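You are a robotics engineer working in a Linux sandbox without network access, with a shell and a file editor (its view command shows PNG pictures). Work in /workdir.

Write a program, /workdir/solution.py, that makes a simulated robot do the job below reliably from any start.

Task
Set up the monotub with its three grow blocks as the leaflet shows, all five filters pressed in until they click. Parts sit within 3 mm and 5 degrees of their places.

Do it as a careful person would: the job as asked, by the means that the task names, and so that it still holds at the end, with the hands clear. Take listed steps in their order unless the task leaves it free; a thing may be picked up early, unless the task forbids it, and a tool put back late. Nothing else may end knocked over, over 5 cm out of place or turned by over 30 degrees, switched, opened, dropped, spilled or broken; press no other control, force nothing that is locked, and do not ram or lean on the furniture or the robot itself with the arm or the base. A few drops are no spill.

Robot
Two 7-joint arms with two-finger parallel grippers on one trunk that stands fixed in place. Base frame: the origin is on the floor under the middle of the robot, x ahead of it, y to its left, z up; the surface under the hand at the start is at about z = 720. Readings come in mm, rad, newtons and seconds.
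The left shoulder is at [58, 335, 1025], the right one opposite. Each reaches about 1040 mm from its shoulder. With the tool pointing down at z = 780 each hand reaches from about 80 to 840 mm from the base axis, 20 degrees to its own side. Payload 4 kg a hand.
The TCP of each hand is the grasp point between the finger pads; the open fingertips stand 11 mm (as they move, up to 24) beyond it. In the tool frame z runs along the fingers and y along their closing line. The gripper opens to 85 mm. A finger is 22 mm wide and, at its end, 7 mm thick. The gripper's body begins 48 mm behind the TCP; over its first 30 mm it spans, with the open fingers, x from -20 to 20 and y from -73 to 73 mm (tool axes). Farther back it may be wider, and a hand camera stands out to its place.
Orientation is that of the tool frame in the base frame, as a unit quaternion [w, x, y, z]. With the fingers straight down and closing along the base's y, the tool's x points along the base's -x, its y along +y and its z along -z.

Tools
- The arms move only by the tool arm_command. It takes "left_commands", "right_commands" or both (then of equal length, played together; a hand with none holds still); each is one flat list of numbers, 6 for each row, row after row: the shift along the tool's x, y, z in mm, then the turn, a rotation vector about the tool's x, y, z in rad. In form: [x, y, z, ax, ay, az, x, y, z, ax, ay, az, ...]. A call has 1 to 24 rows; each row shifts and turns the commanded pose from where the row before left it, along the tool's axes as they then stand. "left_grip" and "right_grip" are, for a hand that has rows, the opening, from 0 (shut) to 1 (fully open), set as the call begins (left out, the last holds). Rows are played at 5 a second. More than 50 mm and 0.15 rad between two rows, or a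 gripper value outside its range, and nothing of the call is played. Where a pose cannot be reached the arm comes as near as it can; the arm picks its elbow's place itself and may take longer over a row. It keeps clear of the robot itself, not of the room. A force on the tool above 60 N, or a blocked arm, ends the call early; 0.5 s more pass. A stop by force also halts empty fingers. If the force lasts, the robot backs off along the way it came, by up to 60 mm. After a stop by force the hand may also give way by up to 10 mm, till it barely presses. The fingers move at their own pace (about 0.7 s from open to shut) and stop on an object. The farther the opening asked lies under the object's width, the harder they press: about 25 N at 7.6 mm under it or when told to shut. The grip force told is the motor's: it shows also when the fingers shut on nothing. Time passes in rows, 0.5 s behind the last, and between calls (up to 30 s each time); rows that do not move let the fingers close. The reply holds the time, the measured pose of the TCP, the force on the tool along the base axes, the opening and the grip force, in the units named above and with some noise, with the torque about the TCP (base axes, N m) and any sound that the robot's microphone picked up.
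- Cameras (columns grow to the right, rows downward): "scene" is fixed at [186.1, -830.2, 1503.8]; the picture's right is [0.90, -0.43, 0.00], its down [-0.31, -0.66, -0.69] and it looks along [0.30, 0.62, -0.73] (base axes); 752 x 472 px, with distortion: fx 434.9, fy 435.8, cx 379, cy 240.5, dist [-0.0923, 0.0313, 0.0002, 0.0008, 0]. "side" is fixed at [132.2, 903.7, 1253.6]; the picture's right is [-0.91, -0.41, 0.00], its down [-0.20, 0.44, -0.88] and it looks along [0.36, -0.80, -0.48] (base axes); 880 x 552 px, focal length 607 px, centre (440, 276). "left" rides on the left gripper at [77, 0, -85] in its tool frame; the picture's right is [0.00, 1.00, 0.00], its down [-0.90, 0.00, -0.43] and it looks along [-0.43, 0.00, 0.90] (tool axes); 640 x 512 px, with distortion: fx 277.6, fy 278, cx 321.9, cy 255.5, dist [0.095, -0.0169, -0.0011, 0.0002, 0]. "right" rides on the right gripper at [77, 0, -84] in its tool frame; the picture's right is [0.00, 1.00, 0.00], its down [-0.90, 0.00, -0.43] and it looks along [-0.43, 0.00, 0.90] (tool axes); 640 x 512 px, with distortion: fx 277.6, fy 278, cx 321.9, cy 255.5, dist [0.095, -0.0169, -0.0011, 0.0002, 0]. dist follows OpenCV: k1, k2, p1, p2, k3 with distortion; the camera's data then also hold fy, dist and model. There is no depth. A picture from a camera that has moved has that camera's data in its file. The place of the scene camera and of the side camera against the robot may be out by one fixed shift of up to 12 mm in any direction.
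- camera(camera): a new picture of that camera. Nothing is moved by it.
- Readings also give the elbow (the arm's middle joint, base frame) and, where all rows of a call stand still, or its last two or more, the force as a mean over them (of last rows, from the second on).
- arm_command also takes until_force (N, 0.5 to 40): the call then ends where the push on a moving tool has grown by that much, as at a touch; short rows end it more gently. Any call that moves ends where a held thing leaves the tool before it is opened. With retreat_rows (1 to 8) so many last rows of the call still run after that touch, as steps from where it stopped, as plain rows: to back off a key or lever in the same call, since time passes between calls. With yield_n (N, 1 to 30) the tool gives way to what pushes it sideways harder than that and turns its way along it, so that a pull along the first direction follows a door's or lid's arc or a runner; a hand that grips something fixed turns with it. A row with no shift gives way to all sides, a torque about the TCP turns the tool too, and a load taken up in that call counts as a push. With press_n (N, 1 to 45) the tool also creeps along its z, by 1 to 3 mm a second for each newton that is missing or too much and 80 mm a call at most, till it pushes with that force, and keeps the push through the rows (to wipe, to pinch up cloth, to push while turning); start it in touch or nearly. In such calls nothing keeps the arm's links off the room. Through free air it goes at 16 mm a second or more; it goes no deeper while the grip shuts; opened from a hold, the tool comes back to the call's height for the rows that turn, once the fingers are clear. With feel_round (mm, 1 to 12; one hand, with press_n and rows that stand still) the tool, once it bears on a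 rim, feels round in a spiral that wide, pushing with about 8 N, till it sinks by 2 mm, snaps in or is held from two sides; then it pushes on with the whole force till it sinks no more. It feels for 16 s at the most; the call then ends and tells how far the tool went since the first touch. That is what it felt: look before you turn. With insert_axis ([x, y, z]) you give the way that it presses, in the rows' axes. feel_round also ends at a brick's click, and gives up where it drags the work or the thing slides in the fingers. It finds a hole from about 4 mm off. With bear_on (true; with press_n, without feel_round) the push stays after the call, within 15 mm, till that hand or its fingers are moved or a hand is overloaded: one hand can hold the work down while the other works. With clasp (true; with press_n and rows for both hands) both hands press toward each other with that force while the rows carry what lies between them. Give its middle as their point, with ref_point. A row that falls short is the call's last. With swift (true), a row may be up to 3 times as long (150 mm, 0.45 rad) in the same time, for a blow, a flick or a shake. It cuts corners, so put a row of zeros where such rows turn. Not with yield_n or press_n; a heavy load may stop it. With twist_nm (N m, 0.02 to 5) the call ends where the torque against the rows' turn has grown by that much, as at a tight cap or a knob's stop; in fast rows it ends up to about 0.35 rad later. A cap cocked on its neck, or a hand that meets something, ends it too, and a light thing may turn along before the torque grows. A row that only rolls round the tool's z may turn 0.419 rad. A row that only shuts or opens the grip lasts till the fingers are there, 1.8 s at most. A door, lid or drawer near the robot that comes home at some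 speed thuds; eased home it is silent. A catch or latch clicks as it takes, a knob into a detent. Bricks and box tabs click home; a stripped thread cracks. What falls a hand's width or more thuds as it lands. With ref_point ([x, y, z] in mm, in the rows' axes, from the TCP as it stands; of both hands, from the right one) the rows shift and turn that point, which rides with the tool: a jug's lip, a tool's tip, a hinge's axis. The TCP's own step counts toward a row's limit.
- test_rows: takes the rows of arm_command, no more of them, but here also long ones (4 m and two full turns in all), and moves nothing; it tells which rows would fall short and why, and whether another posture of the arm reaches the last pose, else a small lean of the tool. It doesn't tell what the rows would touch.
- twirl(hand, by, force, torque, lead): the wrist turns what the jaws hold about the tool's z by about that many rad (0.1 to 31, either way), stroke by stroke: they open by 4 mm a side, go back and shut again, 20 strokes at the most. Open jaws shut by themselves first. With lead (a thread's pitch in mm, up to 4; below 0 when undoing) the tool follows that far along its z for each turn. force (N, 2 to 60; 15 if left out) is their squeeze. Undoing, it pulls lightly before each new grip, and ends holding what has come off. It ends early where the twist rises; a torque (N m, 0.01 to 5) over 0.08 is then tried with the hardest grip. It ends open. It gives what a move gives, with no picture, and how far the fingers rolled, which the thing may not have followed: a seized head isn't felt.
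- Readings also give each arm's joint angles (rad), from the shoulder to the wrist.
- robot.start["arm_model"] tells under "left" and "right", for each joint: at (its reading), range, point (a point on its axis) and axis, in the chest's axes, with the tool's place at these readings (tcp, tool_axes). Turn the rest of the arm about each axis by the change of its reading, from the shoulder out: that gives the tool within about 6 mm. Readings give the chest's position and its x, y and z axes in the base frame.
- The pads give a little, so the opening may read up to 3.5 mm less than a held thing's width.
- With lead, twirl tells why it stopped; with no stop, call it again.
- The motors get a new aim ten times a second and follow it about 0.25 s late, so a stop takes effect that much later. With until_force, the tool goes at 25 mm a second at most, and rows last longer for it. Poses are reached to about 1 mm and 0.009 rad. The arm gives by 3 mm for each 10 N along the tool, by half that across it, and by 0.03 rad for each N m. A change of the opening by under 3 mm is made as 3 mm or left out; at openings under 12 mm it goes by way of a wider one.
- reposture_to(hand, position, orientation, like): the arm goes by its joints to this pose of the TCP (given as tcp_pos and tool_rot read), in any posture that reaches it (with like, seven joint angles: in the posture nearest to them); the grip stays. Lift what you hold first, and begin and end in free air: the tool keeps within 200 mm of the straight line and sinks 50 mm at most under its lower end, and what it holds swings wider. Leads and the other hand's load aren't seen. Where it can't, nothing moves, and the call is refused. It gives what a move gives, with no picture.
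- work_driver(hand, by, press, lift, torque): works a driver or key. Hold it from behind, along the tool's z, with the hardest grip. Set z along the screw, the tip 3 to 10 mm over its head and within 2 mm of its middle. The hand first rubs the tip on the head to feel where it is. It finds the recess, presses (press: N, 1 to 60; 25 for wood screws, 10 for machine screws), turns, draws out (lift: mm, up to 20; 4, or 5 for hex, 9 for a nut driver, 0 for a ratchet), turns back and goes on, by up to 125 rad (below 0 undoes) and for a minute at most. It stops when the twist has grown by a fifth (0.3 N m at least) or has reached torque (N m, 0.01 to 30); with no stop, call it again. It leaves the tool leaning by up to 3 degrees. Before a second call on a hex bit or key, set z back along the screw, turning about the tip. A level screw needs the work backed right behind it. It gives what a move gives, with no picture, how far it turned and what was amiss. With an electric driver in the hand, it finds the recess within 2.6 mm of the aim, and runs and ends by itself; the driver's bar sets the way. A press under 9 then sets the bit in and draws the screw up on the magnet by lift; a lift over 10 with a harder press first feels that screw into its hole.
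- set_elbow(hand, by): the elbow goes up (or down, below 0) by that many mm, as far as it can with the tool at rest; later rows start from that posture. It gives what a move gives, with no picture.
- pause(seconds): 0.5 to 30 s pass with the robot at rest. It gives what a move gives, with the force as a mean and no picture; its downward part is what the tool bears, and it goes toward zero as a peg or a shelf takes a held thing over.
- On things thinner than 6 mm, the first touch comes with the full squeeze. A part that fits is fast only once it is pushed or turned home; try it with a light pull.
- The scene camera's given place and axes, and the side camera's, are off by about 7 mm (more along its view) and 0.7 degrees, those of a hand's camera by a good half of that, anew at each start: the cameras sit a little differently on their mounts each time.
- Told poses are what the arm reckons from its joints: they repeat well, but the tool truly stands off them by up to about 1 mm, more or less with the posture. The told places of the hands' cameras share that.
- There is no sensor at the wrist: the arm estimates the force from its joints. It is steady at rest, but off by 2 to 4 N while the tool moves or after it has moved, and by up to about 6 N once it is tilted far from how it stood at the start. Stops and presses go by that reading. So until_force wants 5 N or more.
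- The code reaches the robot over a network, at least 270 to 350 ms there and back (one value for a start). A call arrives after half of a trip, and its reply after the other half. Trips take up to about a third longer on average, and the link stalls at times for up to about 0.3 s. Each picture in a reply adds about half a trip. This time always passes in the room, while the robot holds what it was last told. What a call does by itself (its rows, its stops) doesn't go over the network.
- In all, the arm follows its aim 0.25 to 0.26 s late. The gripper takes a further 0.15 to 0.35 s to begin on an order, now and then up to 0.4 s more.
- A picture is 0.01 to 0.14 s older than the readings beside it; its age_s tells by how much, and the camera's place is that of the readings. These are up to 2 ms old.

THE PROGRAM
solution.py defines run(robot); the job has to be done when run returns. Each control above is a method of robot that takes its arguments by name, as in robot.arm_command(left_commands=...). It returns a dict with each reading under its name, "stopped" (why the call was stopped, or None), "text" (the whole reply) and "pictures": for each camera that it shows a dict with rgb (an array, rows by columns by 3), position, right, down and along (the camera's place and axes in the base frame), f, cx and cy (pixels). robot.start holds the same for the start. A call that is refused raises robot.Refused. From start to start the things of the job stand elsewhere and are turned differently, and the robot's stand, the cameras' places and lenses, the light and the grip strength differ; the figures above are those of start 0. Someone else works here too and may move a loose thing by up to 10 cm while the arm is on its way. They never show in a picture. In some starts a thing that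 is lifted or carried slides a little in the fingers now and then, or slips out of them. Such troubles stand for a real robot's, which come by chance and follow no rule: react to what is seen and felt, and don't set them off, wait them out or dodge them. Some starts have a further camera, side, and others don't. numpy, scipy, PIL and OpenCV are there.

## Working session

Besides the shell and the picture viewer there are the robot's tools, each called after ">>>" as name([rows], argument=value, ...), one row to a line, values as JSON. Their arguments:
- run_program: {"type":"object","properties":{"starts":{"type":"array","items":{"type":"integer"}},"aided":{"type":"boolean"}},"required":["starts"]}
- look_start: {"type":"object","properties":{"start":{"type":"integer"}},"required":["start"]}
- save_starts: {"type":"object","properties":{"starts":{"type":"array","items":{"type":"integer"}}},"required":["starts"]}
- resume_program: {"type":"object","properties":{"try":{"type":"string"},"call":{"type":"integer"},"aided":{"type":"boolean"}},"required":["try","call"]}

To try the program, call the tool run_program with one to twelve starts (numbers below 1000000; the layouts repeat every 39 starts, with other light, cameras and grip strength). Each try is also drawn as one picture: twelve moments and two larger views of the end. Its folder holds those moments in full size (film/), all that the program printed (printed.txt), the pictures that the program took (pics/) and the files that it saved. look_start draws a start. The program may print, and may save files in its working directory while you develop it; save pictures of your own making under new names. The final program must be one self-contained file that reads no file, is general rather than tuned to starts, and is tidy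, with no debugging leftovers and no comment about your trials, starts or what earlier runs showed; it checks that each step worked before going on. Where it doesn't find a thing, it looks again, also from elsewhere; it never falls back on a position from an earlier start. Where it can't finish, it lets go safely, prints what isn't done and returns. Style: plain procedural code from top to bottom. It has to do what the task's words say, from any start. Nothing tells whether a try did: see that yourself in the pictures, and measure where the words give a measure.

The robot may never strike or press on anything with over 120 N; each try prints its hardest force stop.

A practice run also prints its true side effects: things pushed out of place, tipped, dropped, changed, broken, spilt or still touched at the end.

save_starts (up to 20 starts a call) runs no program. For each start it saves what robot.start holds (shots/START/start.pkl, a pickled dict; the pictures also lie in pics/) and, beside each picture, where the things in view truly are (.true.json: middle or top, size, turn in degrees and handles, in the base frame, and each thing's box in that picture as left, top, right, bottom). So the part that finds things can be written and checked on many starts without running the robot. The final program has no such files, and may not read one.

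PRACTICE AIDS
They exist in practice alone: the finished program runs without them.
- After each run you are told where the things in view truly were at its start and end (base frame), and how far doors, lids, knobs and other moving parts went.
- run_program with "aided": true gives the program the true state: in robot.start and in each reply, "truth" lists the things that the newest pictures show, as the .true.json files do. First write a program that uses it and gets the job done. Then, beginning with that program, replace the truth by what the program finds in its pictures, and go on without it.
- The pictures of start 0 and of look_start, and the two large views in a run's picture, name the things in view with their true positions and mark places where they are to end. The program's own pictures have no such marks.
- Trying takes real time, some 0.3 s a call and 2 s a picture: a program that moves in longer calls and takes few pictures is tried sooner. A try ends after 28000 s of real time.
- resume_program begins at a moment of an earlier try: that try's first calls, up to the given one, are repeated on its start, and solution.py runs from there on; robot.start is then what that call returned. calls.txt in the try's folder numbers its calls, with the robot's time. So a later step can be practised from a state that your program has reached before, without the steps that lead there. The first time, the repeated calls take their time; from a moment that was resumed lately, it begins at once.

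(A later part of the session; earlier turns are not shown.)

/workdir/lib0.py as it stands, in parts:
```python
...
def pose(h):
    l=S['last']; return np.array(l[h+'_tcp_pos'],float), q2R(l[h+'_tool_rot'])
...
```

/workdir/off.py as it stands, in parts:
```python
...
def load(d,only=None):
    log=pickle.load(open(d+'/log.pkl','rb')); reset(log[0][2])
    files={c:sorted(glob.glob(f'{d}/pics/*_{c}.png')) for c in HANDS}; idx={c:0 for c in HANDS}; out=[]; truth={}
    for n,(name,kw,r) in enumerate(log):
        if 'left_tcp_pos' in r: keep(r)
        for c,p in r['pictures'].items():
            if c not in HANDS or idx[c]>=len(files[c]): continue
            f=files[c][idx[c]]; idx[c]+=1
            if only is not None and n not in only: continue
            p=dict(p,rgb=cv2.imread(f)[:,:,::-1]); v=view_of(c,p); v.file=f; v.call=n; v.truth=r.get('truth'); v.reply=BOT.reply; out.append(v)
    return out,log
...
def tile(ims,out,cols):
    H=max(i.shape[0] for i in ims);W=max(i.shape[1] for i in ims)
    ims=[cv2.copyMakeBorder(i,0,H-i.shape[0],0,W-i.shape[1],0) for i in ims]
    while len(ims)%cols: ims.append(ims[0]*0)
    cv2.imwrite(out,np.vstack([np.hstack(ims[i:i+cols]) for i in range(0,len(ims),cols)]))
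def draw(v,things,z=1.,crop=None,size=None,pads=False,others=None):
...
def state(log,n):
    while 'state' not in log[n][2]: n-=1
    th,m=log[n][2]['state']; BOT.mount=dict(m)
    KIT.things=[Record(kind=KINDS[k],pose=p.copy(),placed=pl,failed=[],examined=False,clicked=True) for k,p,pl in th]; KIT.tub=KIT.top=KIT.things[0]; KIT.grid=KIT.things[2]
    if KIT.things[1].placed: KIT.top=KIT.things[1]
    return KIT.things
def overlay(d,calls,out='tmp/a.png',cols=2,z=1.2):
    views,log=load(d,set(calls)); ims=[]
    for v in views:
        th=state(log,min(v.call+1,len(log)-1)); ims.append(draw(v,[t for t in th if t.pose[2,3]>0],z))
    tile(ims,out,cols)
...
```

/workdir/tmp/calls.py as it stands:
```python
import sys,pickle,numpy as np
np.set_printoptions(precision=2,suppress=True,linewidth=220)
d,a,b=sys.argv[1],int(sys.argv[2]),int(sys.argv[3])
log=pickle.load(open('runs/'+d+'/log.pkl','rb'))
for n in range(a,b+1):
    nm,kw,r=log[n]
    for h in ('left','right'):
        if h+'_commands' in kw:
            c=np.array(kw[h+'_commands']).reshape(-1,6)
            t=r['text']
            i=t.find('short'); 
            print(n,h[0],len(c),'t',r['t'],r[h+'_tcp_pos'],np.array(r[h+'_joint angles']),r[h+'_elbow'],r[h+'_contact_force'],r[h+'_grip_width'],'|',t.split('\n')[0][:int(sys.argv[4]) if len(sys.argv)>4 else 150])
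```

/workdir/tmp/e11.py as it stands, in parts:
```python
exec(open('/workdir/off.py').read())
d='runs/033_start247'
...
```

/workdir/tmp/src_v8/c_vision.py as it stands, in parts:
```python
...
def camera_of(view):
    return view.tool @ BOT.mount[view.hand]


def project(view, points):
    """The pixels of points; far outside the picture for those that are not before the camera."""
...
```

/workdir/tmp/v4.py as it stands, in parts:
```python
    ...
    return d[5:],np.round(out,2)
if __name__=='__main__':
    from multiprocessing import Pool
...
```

```bash
cd /workdir; export OPENBLAS_NUM_THREADS=1; cat > tmp/e12.py <<'E'
import sys; exec(open('/workdir/off.py').read())
d='runs/'+sys.argv[1]; name=sys.argv[2]
log=pickle.load(open(d+'/log.pkl','rb')); last=None
for n,(nm,kw,r) in enumerate(log):
    for t in r.get('truth') or []:
        if t['name']==name:
            s=(t['centre'],t['tilt'],t['yaw'])
            if last is None or norm(np.subtract(s[0],last[0]))>15 or abs(s[1]-last[1])>15: print(n,s); last=s
E
python3 tmp/e12.py 035_start4 'air fan'; echo; python3 tmp/e12.py 035_start1 'air fan'; awk '$1>=340 && $1<=522' runs/035_start4/log.txt | grep -v -E "locate lid|sightings|trim" | cut -c1-150 | uniq | head -120
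```

```text
0 ([471.0, -766.0, 732.0], 0, -166.0)
63 ([471.0, -765.0, 777.0], 0, -166.0)
65 ([678.0, -321.0, 768.0], 86, 96.0)
66 ([699.0, -281.0, 780.0], 94, -91.0)
68 ([701.0, -280.0, 746.0], 93, -95.0)
147 ([700.0, -279.0, 790.0], 90, 1.0)
149 ([666.0, -357.0, 860.0], 156, 155.0)
150 ([740.0, -360.0, 769.0], 176, 120.0)
152 ([740.0, -361.0, 734.0], 176, 120.0)
291 ([738.0, -359.0, 777.0], 180, 120.0)
293 ([595.0, -86.0, 928.0], 104, 13.0)
294 ([542.0, 2.0, 782.0], 75, 149.0)
296 ([540.0, -1.0, 748.0], 75, 149.0)
377 ([534.0, 3.0, 787.0], 90, -107.0)
379 ([500.0, -1.0, 781.0], 75, 90.0)
381 ([500.0, 1.0, 747.0], 76, 89.0)
417 ([500.0, -8.0, 790.0], 90, 126.0)
419 ([541.0, 88.0, 789.0], 167, 13.0)
420 ([460.0, 39.0, 766.0], 179, 30.0)
422 ([460.0, 39.0, 732.0], 179, 31.0)
433 ([460.0, 39.0, 777.0], 180, 31.0)
435 ([445.0, -299.0, 903.0], 179, 82.0)
437 ([448.0, -299.0, 883.0], 179, 83.0)
439 ([447.0, -299.0, 868.0], 179, 83.0)

0 ([447.0, -712.0, 732.0], 0, -120.0)
66 ([448.0, -712.0, 777.0], 0, -120.0)
68 ([649.0, -332.0, 767.0], 41, -11.0)
69 ([621.0, 94.0, 884.0], 81, 96.0)
70 ([537.0, 200.0, 780.0], 90, -130.0)
72 ([540.0, 200.0, 746.0], 90, -43.0)
151 ([540.0, 201.0, 790.0], 90, 124.0)
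153 ([380.0, 208.0, 783.0], 109, -90.0)
155 ([381.0, 206.0, 748.0], 108, -93.0)
156 ([381.0, 214.0, 745.0], 90, 90.0)
303 ([380.0, 229.0, 787.0], 90, -152.0)
305 ([400.0, 153.0, 735.0], 176, -135.0)
340 ([400.0, 152.0, 766.0], 171, -137.0)
342 ([423.0, 151.0, 745.0], 90, 133.0)
386 ([423.0, 151.0, 790.0], 90, 34.0)
388 ([447.0, 336.0, 765.0], 26, -52.0)
389 ([380.0, 159.0, 768.0], 2, -90.0)
391 ([380.0, 161.0, 735.0], 6, -90.0)
402 ([380.0, 162.0, 777.0], 0, -90.0)
404 ([450.0, -185.0, 904.0], 1, 0.0)
406 ([450.0, -185.0, 884.0], 1, 0.0)
408 ([450.0, -186.0, 869.0], 1, 0.0)
343 t1077 tumble (684.8 87.1 804.3 | 1.2 3.5 28.4) 0.17 0.58
343 t1077 tumble (696.3 68.9 806.9 | 40.2 87.0 158.1) 0.22 0.59
343 t1077 tumble (683.6 87.7 830.7 | -172.6 3.0 42.4) 0.16 0.6
343 t1077 tumble (688.9 83.8 803.4 | 92.1 -86.1 27.0) 0.2 0.6
343 t1077 tumble (690.7 89.0 825.5 | 90.1 -2.4 -116.7) 0.12 0.58
343 t1077 tumble (655.4 150.4 813.2 | -89.2 1.2 171.9) 0.16 0.57
343 t1077 tumble (681.8 82.4 802.7 | 19.4 -2.6 -124.2) 0.14 0.6
343 t1077 tumble (673.1 100.7 811.3 | 99.7 75.3 37.7) 0.26 0.6
343 t1077 tumble (676.3 78.5 820.7 | 149.2 9.5 159.0) 0.14 0.6
343 t1077 tumble (680.7 87.0 811.2 | -99.0 -71.3 -137.4) 0.23 0.6
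343 t1077 tumble (688.9 78.6 818.3 | 89.7 -21.0 -123.6) 0.18 0.61
343 t1077 tumble (680.2 70.6 817.7 | -113.1 42.8 -22.6) 0.16 0.6
343 t1077 search fan None
343 t1077 SETBACK no fan is found that can be brought to its place
360 t1108 locate drain grid (-0.2 0.1 -0.0 | 0.0 -0.0 -0.1) 0.7 1494
360 t1108 locate grow block (0.8 -0.6 -0.0 | 0.0 0.0 -0.2) 0.88 184
360 t1108 locate grow block (1.2 -0.6 -0.0 | -0.0 -0.0 -0.1) 0.83 213
360 t1108 locate grow block (0.6 -0.2 -0.0 | 0.0 -0.0 0.1) 0.88 252
360 t1108 locate vent filter (-0.2 -0.2 -0.0 | 0.0 0.0 -0.1) 0.95 113
360 t1108 locate vent filter (-0.3 -0.3 -0.0 | -0.0 0.0 -1.5) 0.92 141
360 t1108 locate vent filter (0.0 0.4 -0.0 | -0.0 -0.0 0.7) 0.65 365
360 t1108 search vent filter ('(388.1 58.9 720.0 | -0.0 -0.0 76.7)', (0.65), (1.17), 365)
360 t1108 locate vent filter (0.0 -0.0 0.0 | -0.0 -0.0 0.7) 0.63 314
360 t1108 search vent filter ('(392.8 -10.7 720.0 | -0.0 -0.0 78.3)', (0.63), (1.03), 314)
360 t1108 locate mist nozzle (-0.1 0.1 -0.0 | 0.0 -0.0 -1.1) 0.79 203
360 t1108 locate fan filter (0.1 0.3 -0.0 | 0.1 -0.0 0.0) 0.8 361
369 t1151 tumble (558.4 -10.2 736.8 | 0.1 -5.6 -30.4) 0.17 0.43
369 t1151 tumble (537.0 2.0 743.6 | 69.8 89.6 39.5) 0.71 0.77
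369 t1151 tumble (537.7 1.5 766.0 | 178.3 0.5 -120.7) 0.34 0.43
369 t1151 tumble (557.6 -10.3 744.1 | 71.0 -89.2 -101.4) 0.65 0.75
369 t1151 tumble (557.6 -10.3 744.1 | 89.7 0.7 -120.3) 0.66 0.77
369 t1151 tumble (557.6 -10.3 744.1 | -89.8 -0.7 59.7) 0.66 0.76
369 t1151 tumble (557.6 -10.3 744.1 | -69.6 89.2 80.0) 0.65 0.75
369 t1151 tumble (537.0 2.0 743.6 | 69.5 89.6 39.2) 0.71 0.76
369 t1151 tumble (557.6 -10.3 744.1 | -89.8 -0.8 59.7) 0.66 0.76
369 t1151 tumble (537.0 2.0 743.7 | -80.9 -89.5 -129.4) 0.7 0.75
369 t1151 tumble (536.9 2.0 743.9 | 90.1 -0.5 59.8) 0.67 0.76
369 t1151 tumble (557.6 -10.3 744.1 | -89.7 -0.7 59.6) 0.64 0.76
369 t1151 tumble (532.0 4.9 740.9 | 2.6 -75.0 146.7) 0.19 0.77
369 t1151 search fan None
369 t1151 EXAMINED fan (537.0 2.0 743.6 | 69.8 89.6 39.5) 0.71
369 t1151 take fan left [150.  15.  -0.] 20.5 68
371 t1164 locate fan (0.0 0.4 -0.1 | 0.1 -0.0 -0.0) 0.83 88
373 t1167 locate fan (-0.0 -1.3 -0.4 | -0.2 0.0 0.0) 0.7 88
375 t1170 locate fan (0.0 0.4 -0.7 | -0.1 0.0 0.0) 0.47 101
376 t1173 width 50.2
378 t1175 in hand fan (0.8 -0.1 -2.0 | -0.2 0.4 -0.1) 0.77 101
378 t1175 aside (500.0 11.6 744.1 | 0.0 75.0 -90.0) [90. 30. -0.] 11.1
380 t1182 in hand fan (-0.1 0.1 0.1 | 0.1 0.1 0.0) 0.81 101
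400 t1218 locate drain grid (0.4 0.1 -0.0 | -0.0 -0.0 0.0) 0.74 1194
400 t1218 locate grow block (-0.3 -0.3 -0.0 | -0.0 -0.0 0.0) 0.93 216
400 t1218 locate grow block (-0.5 -0.4 -0.0 | 0.0 -0.0 0.1) 0.89 238
400 t1218 locate grow block (0.1 0.7 -0.0 | 0.0 0.0 -0.1) 0.85 243
400 t1218 locate vent filter (0.0 0.3 0.0 | 0.0 -0.0 -0.5) 0.87 193
400 t1218 locate vent filter (0.1 0.3 -0.0 | -0.0 -0.0 0.7) 0.94 147
400 t1218 locate vent filter (0.0 -0.4 -0.0 | 0.0 -0.0 -1.0) 0.64 306
400 t1218 search vent filter ('(388.6 58.8 720.0 | 0.0 -0.0 75.7)', (0.63), (1.13), 306)
400 t1218 locate vent filter (0.2 -0.1 -0.0 | 0.0 0.0 -0.9) 0.72 226
400 t1218 locate mist nozzle (0.2 -0.1 -0.0 | 0.0 0.0 0.3) 0.74 207
400 t1218 locate fan filter (-0.1 -0.1 -0.1 | -0.2 0.1 -0.0) 0.73 359
408 t1251 tumble (499.5 3.1 738.7 | 1.9 0.4 88.6) 0.21 0.47
408 t1251 tumble (500.0 4.9 745.2 | 78.6 89.4 -11.4) 0.8 0.82
408 t1251 tumble (501.0 -18.4 765.7 | 178.3 3.3 0.6) 0.4 0.48
408 t1251 tumble (500.0 4.9 745.2 | -78.8 -89.4 168.9) 0.8 0.82
408 t1251 tumble (500.0 -19.1 745.3 | 90.0 0.6 179.9) 0.82 0.82
408 t1251 tumble (500.0 4.9 745.2 | -89.9 0.6 -179.9) 0.8 0.82
408 t1251 tumble (499.9 3.7 744.5 | 86.4 -0.4 0.3) 0.63 0.72
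408 t1251 tumble (500.0 4.9 745.2 | 79.8 89.4 -10.1) 0.8 0.82
408 t1251 tumble (499.3 -21.3 746.4 | -97.0 -0.9 -2.2) 0.56 0.74
408 t1251 tumble (500.0 4.9 745.2 | -80.0 -89.4 170.1) 0.8 0.82
408 t1251 tumble (500.0 -19.1 745.3 | 90.0 0.6 179.9) 0.81 0.82
408 t1251 tumble (500.0 4.9 745.2 | -89.9 0.6 -179.9) 0.8 0.82
408 t1251 tumble (500.1 10.0 741.5 | 2.1 74.0 -88.0) 0.26 0.82
408 t1251 search fan None
408 t1251 EXAMINED fan (500.0 -19.1 745.3 | -90.0 -0.6 -0.1) 0.82
408 t1251 take fan left [89. 45. -1.] 44.0 68
411 t1282 locate fan (0.3 0.0 -0.3 | 0.0 -2.2 -0.0) 0.76 88
413 t1284 locate fan (-0.5 -0.0 0.6 | -0.0 2.2 0.0) 0.77 88
415 t1288 locate fan (0.0 -0.0 -0.1 | 0.0 -0.2 -0.0) 0.73 88
416 t1290 width 50.2
418 t1292 in hand fan (0.4 -0.2 0.1 | -0.2 0.2 0.1) 0.78 88
418 t1292 aside (460.0 40.0 720.0 | 0.0 0.0 -150.0) [210. -45.  -0.] 27.1
421 t1302 in hand fan (0.2 -0.0 -0.3 | -0.2 1.0 -0.0) 0.8 88
424 t1310 take fan right [-150.   -0.    0.] 12.5 68
427 t1320 locate fan (0.0 0.3 0.0 | 0.0 -0.0 0.4) 0.81 101
429 t1323 locate fan (-0.1 0.4 0.0 | -0.0 -0.0 0.1) 0.73 101
431 t1326 locate fan (0.1 -0.0 0.0 | 0.0 -0.0 0.0) 0.68 101
432 t1329 width 50.2
434 t1331 in hand fan (-0.4 0.0 0.7 | -0.0 -0.5 0.0) 0.63 101
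436 t1337 in hand fan (0.0 -0.0 0.1 | 0.0 -0.1 -0.0) 0.67 101
436 t1337 put fan [-97.   1.  -0.] 0.0
440 t1344 lowered (0.3 -0.0 0.8 | -0.2 -0.0 0.0) [2.1 0.9 1. ]
444 t1349 SITS fan (0.2 0.0 -0.1 | -0.2 -1.4 0.1) 0.79 101
444 t1349 LEVEL fan (-0.1 -0.0 -0.0 | 0.0 -0.0 -0.0) 0.78 101
444 t1349 take fan filter right [-214.   45.   -6.] 45.6 67.5
446 t1386 locate fan filter (-0.5 -1.0 0.1 | -0.2 0.1 -0.0) 0.74 103
448 t1389 locate fan filter (-0.1 -0.2 -0.2 | 0.5 -0.2 -0.0) 0.81 102
450 t1392 locate fan filter (-0.5 -1.0 0.3 | 0.7 -0.3 -0.0) 0.61 102
451 t1394 width 49.8
453 t1397 in hand fan filter (0.0 -0.2 0.6 | -0.3 -1.1 0.3) 0.71 102
453 t1397 aside (460.0 40.0 720.0 | 0.0 0.0 150.0) [-210.  -44.   -1.] 25.9
455 t1403 in hand fan filter (0.2 0.2 0.3 | 0.2 -0.6 -0.3) 0.67 102
458 t1411 take fan filter right [-210.   -0.    0.] 12.8 67.5
460 t1414 locate fan filter (-1.7 -0.6 0.0 | 0.0 -0.0 -0.8) 0.95 84
462 t1416 locate fan filter (-0.4 0.2 -0.0 | -0.0 -0.0 -0.7) 0.94 84
464 t1420 locate fan filter (0.0 -0.2 -0.0 | -0.0 -0.0 -0.1) 0.82 84
465 t1422 width 50.2
467 t1424 in hand fan filter (-0.7 -0.1 0.7 | -0.3 -0.9 -0.0) 0.9 84
469 t1431 in hand fan filter (0.0 0.0 -0.0 | 0.0 0.1 -0.0) 0.89 84
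469 t1431 put fan filter [-98.   1.  -0.] 0.0
474 t1439 lowered (0.0 0.4 2.8 | 0.1 -0.3 0.2) [ 1.3 -0.8  7.2]
493 t1462 pressed 19  [array([-3.8, -2.8, 41.7])]
502 t1473 in hand fan filter (-0.5 -0.1 -8.0 | -0.3 -0.0 -0.1) 0.88 84
502 t1473 put fan filter [-98.   1.  -1.] 0.0
510 t1486 stopped stopped in row 5 (right hand): the force on the tool changed by as much as was asked; the  {'right': ('(446.7 -300.1 898.9 | -179.3 
510 t1486 lowered (-0.3 0.3 4.0 | -0.2 -0.0 0.0) [ 2.2 -1.3  2.8]
513 t1489 in hand fan filter (0.0 0.0 -0.1 | 0.0 0.0 0.0) 0.83 84
513 t1489 put fan filter [-98.   1.  -1.] 0.0
520 t1499 stopped stopped in row 5 (right hand): the force on the tool changed by as much as was asked; the  {'right': ('(446.2 -300.4 898.6 | -179.5 
520 t1499 lowered (-0.2 0.4 3.7 | 0.1 0.1 0.0) [ 1.7 -0.2  1.8]
```

```bash
cd /workdir; export OPENBLAS_NUM_THREADS=1; cat > tmp/crop.py <<'E'
import sys; exec(open('/workdir/off.py').read())
def crops(d,name,calls,size=320,half=55):
    views,log=load('runs/'+d,set(calls)); ims=[]
    for v in views:
        state(log,v.call)
        t=[t for t in v.truth if t['name']==name]
        if not t: continue
        c=np.array(t[0]['centre']); p=project(v,c[None])[0]; h=half*278/norm(camera_of(v)[:3,3]-c)
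        z=size/2/h
        im=cv2.warpAffine(np.clip(v.image[:,:,::-1]*1.4,0,255).astype(np.uint8),np.array([[z,0,-(p[0]-h)*z],[0,z,-(p[1]-h)*z]]),(size,size),flags=cv2.INTER_CUBIC)
        cv2.putText(im,f'{v.call} tilt {t[0]["tilt"]}',(4,16),0,0.55,(0,255,0),1); ims.append(im)
    return ims
if __name__=='__main__':
    ims=[]
    for a in sys.argv[1:]:
        d,name,lo,hi=a.split(':'); ims+=crops(d,name,range(int(lo),int(hi)+1))
    tile(ims,'tmp/a.png',4)
E
python3 tmp/crop.py '035_start4:air fan:401:408' '035_start4:air fan:425:431' '035_start4:air fan:444:444' '035_start7:air fan:176:184'
```

```text
(no output)
```

View /workdir/tmp/a.png

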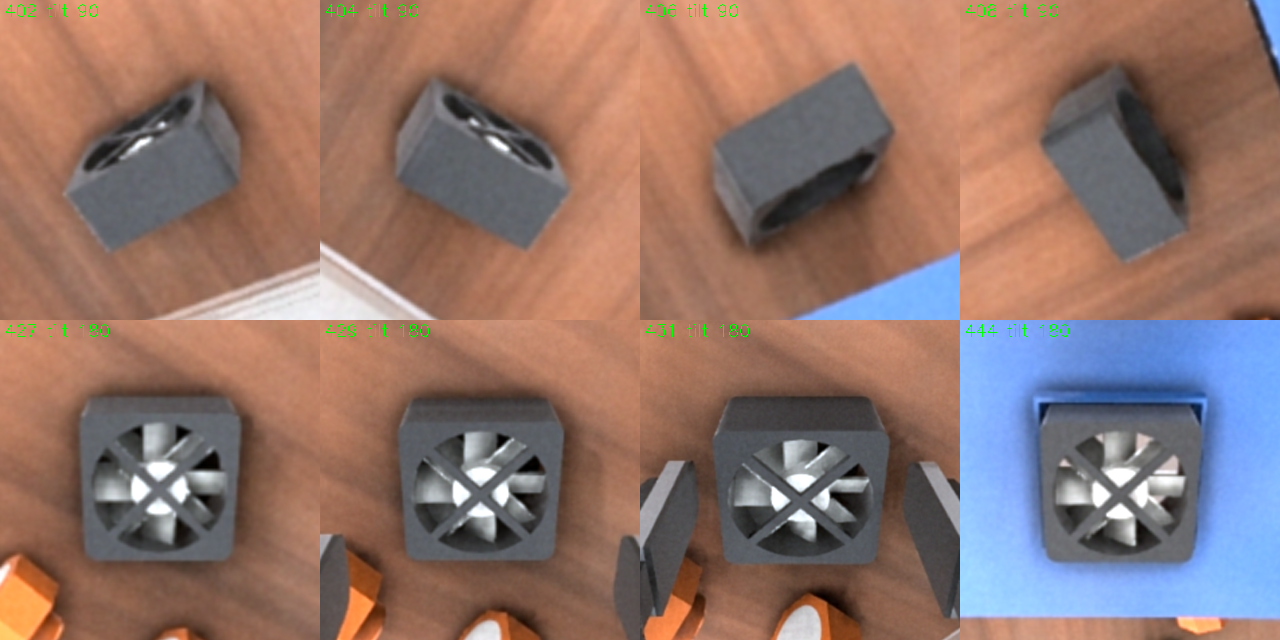

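```bash
cd /workdir; export OPENBLAS_NUM_THREADS=1; python3 tmp/e12.py 035_start8 'humidity gauge'; awk '$1>=134 && $1<=149' runs/035_start8/log.txt | cut -c1-220 | grep -v tumble;  python3 tmp/calls.py 035_start8 142 149 0 | cut -c1-220; echo; awk '$1>=222 && $1<=229' runs/035_start1/log.txt | grep -v tumble | cut -c1-200;  awk '$1>=294 && $1<=305' runs/035_start1/log.txt | cut -c1-250; awk '$1>=332 && $1<=342' runs/035_start1/log.txt | grep -v tumble | cut -c1-250; awk '$1>=195 && $1<=205' runs/035_start4/log.txt | grep -v tumble | cut -c1-200; awk '$1>=57 && $1<=66' runs/035_start7/log.txt | cut -c1-250
```

```text
0 ([374.0, -324.0, 733.0], 0, -131.0)
44 ([374.0, -324.0, 778.0], 0, -131.0)
46 ([499.0, -319.0, 781.0], 87, -149.0)
48 ([500.0, -320.0, 746.0], 88, -149.0)
142 ([498.0, -320.0, 790.0], 90, -150.0)
144 ([364.0, -63.0, 877.0], 93, 23.0)
145 ([337.0, -1.0, 779.0], 94, 60.0)
147 ([340.0, 0.0, 746.0], 96, 59.0)
148 ([168.0, -71.0, 69.0], 64, -103.0)
134 t427 search fan filter None
134 t427 EXAMINED fan filter (698.6 -73.0 744.5 | 89.8 6.0 1.7) 0.85
134 t427 TOPPLE humidity gauge 180
134 t427 take humidity gauge right [-240.  -44.   -0.] 35.7 68
136 t461 locate humidity gauge (1.1 0.6 0.5 | 1.5 -2.5 -0.1) 0.75 59
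138 t464 locate humidity gauge (-1.8 -1.0 0.9 | -2.7 4.7 -0.0) 0.66 66
140 t467 locate humidity gauge (-0.4 -0.2 0.4 | -0.5 0.8 0.0) 0.61 80
141 t470 width 49.5
143 t472 in hand humidity gauge (2.3 -0.1 -1.0 | -0.4 -5.0 -0.3) 0.65 76
143 t472 SETBACK there is no room to set the humidity gauge down
143 t472 aside (328.7 6.5 745.0 | 30.0 90.0 0.0) [-30. -40.  -0.] 15.0
146 t489 in hand humidity gauge (0.6 -0.2 -0.1 | -0.6 -1.6 -0.7) 0.65 76
148 t493 HEARD thud
149 t497 TOPPLE fan None
149 t497 TOPPLE fan filter None
142 r 7 t 472.3 [502.0, -328.4, 805.9] [-0.48  1.03 -0.27  1.36 -0.31  1.35 -0.65] [376.0, -501.3, 1244.0] [3.5, 1.1, -0.3] 49.5 | 
144 r 24 t 486.0 [361.3, -55.4, 893.3] [ 0.71  0.87 -0.72  1.55  0.87  1.66  0.27] [306.0, -128.9, 1299.8] [-2.7, 3.6, -1.5] 49.5 | 
145 r 9 t 488.6 [330.0, 3.4, 796.3] [ 0.87  0.99 -0.76  1.85  1.26  1.42  0.28] [290.8, -67.9, 1259.1] [-4.9, 4.4, -1.8] 49.5 | 
147 r 13 t 492.7 [333.6, 4.1, 763.3] [ 0.85  1.05 -0.75  1.84  1.31  1.37  0.25] [306.1, -62.1, 1236.9] [-3.6, 2.5, 0.4] 49.5 | 
148 r 3 t 495.0 [333.5, 4.1, 763.2] [ 0.85  1.05 -0.75  1.84  1.31  1.37  0.25] [306.1, -62.1, 1236.9] [-3.6, 2.5, 0.6] 66.0 | 
149 r 6 t 497.0 [333.5, 4.5, 802.7] [ 0.83  0.97 -0.79  1.84  1.25  1.4   0.31] [297.9, -80.8, 1266.1] [-2.7, 4.6, -0.6] 66.0 | 

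222 t750 search fan filter ('(635.2 -27.3 720.0 | 0.0 0.0 -0.1)', (0.95), (1.81), 336)
222 t750 EXAMINED fan filter (635.2 -27.3 720.0 | 0.0 0.0 -0.1) 0.95
222 t750 TOPPLED
222 t750 take humidity gauge right [-239.  -45.   -1.] 43.5 68
224 t784 locate humidity gauge (-0.2 -0.1 -2.4 | -0.3 0.5 -0.0) 0.69 99
226 t786 locate humidity gauge (-0.4 -0.2 -1.7 | 0.2 -0.4 0.0) 0.52 84
229 t792 locate humidity gauge (0.0 0.0 0.0 | -0.0 0.0 -0.0) 0.0 0
229 t792 SETBACK the humidity gauge is not as it was
294 t981 locate lid (-0.2 -0.1 0.0 | 0.0 0.0 0.0) 0.89 274
294 t981 trim right 0.08 0.88 274
294 t981 SITS humidity gauge (-0.2 0.1 0.3 | -0.1 0.4 -0.3) 0.95 84
294 t981 LEVEL humidity gauge (0.0 0.2 0.0 | -0.0 0.0 1.2) 0.95 84
294 t981 take fan left [ 90. -30.  -1.] 86.7 68
297 t1004 locate fan (-0.1 0.0 0.3 | 0.0 0.8 -0.0) 0.61 101
299 t1007 locate fan (-0.2 0.0 -0.0 | 0.0 0.1 -0.0) 0.7 101
301 t1011 locate fan (-0.0 0.0 0.3 | -0.0 -0.0 0.0) 0.66 101
302 t1014 width 49.9
304 t1016 in hand fan (-0.5 -0.3 0.4 | -0.5 0.7 0.2) 0.59 101
304 t1016 aside (380.0 200.0 720.0 | 0.0 0.0 -150.0) [210.  59.  -0.] 71.1
305 t1019 stopped stopped in row 9 (left hand): the held thing left the tool; the commanded pose is now the  {'left': ('(376.8 212.4 853.4 | -179.5 7.7 -59.2)', array([-0.2, -0.5,  2.3]))}
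305 t1019 SETBACK the fan slipped out of the fingers
332 t1087 search fan ('(399.0 152.1 720.0 | 0.0 -0.0 43.6)', (0.68), (1.14), 404)
332 t1087 EXAMINED fan (399.1 152.1 744.4 | -179.9 -0.7 133.6) 0.72
332 t1087 take fan left [224. -45.  -1.] 89.5 68
334 t1105 locate fan (0.0 0.2 0.0 | -0.0 0.0 0.2) 0.84 48
336 t1108 locate fan (-0.1 0.1 -0.0 | -0.0 0.0 0.8) 0.64 48
338 t1112 locate fan (-0.1 1.1 -0.0 | -0.0 0.0 0.8) 0.49 59
339 t1114 width 49.9
341 t1116 in hand fan (3.0 -0.3 14.9 | -0.7 22.4 0.4) 0.89 88
341 t1116 aside (370.0 194.2 744.1 | 0.0 -75.0 -150.0) [211.  38.  -0.] 19.5
342 t1120 stopped stopped in row 4 (left hand): the held thing left the tool; the commanded pose is now the  {'left': ('(413.9 191.6 824.6 | -179.3 35.4 42.0)', array([ 0.9,  1.4, -0.5]))}
342 t1120 SETBACK the fan slipped out of the fingers
195 t642 search fan filter None
195 t642 EXAMINED fan filter (785.6 -46.3 744.0 | -89.9 -63.9 60.4) 0.75
195 t642 TOPPLED
195 t642 take humidity gauge right [-59. -45.   0.] 39.9 68
198 t680 locate humidity gauge (-0.1 -0.0 -1.1 | -0.2 0.4 0.0) 0.74 99
200 t682 locate humidity gauge (0.1 0.0 -0.3 | 0.1 -0.1 -0.0) 0.94 84
202 t686 locate humidity gauge (-1.6 -0.9 -1.4 | -4.1 7.1 -0.2) 0.61 84
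205 t690 locate humidity gauge (-0.0 -0.0 0.0 | -0.0 0.0 -0.0) 0.0 0
205 t690 SETBACK the humidity gauge is not as it was
58 t162 TOPPLE fan 90
58 t162 take fan right [-285.   45.    0.] 34.5 68
60 t173 locate fan (-0.0 1.3 0.0 | -0.0 -0.0 -0.1) 0.88 95
62 t176 locate fan (-0.4 -0.1 0.0 | 0.0 0.0 0.1) 0.89 103
64 t179 locate fan (0.2 0.2 0.0 | 0.0 0.0 -0.1) 0.71 103
65 t182 width 50.2
66 t184 stopped stopped in row 7 (right hand): the held thing left the tool; the commanded pose is now the {'right': ('(410.0 -476.3 794.2 | 179.8 -44.9 -105.0)', array([-1.8, -1.1, -0.6]))}
66 t184 SETBACK the fan slipped out of the fingers
```

```bash
cd /workdir; export OPENBLAS_NUM_THREADS=1; python3 - <<'E'
exec(open('/workdir/off.py').read())
ims=[]
for d,calls in (('035_start8',[143,145]),('035_start1',[224,226,228,229]),('035_start1',[304,341]),('035_start4',[202,205])):
    views,log=load('runs/'+d,set(calls))
    for v in views:
        th=state(log,min(v.call+1,len(log)-1)); im=draw(v,[t for t in th if t.pose[2,3]>0 and t.kind.radius<50],0.8); cv2.putText(im,f'{d} {v.call}',(4,16),0,0.55,(0,255,0),1); ims.append(im)
tile(ims,'tmp/a.png',3)
E
```

```text
(no output)
```

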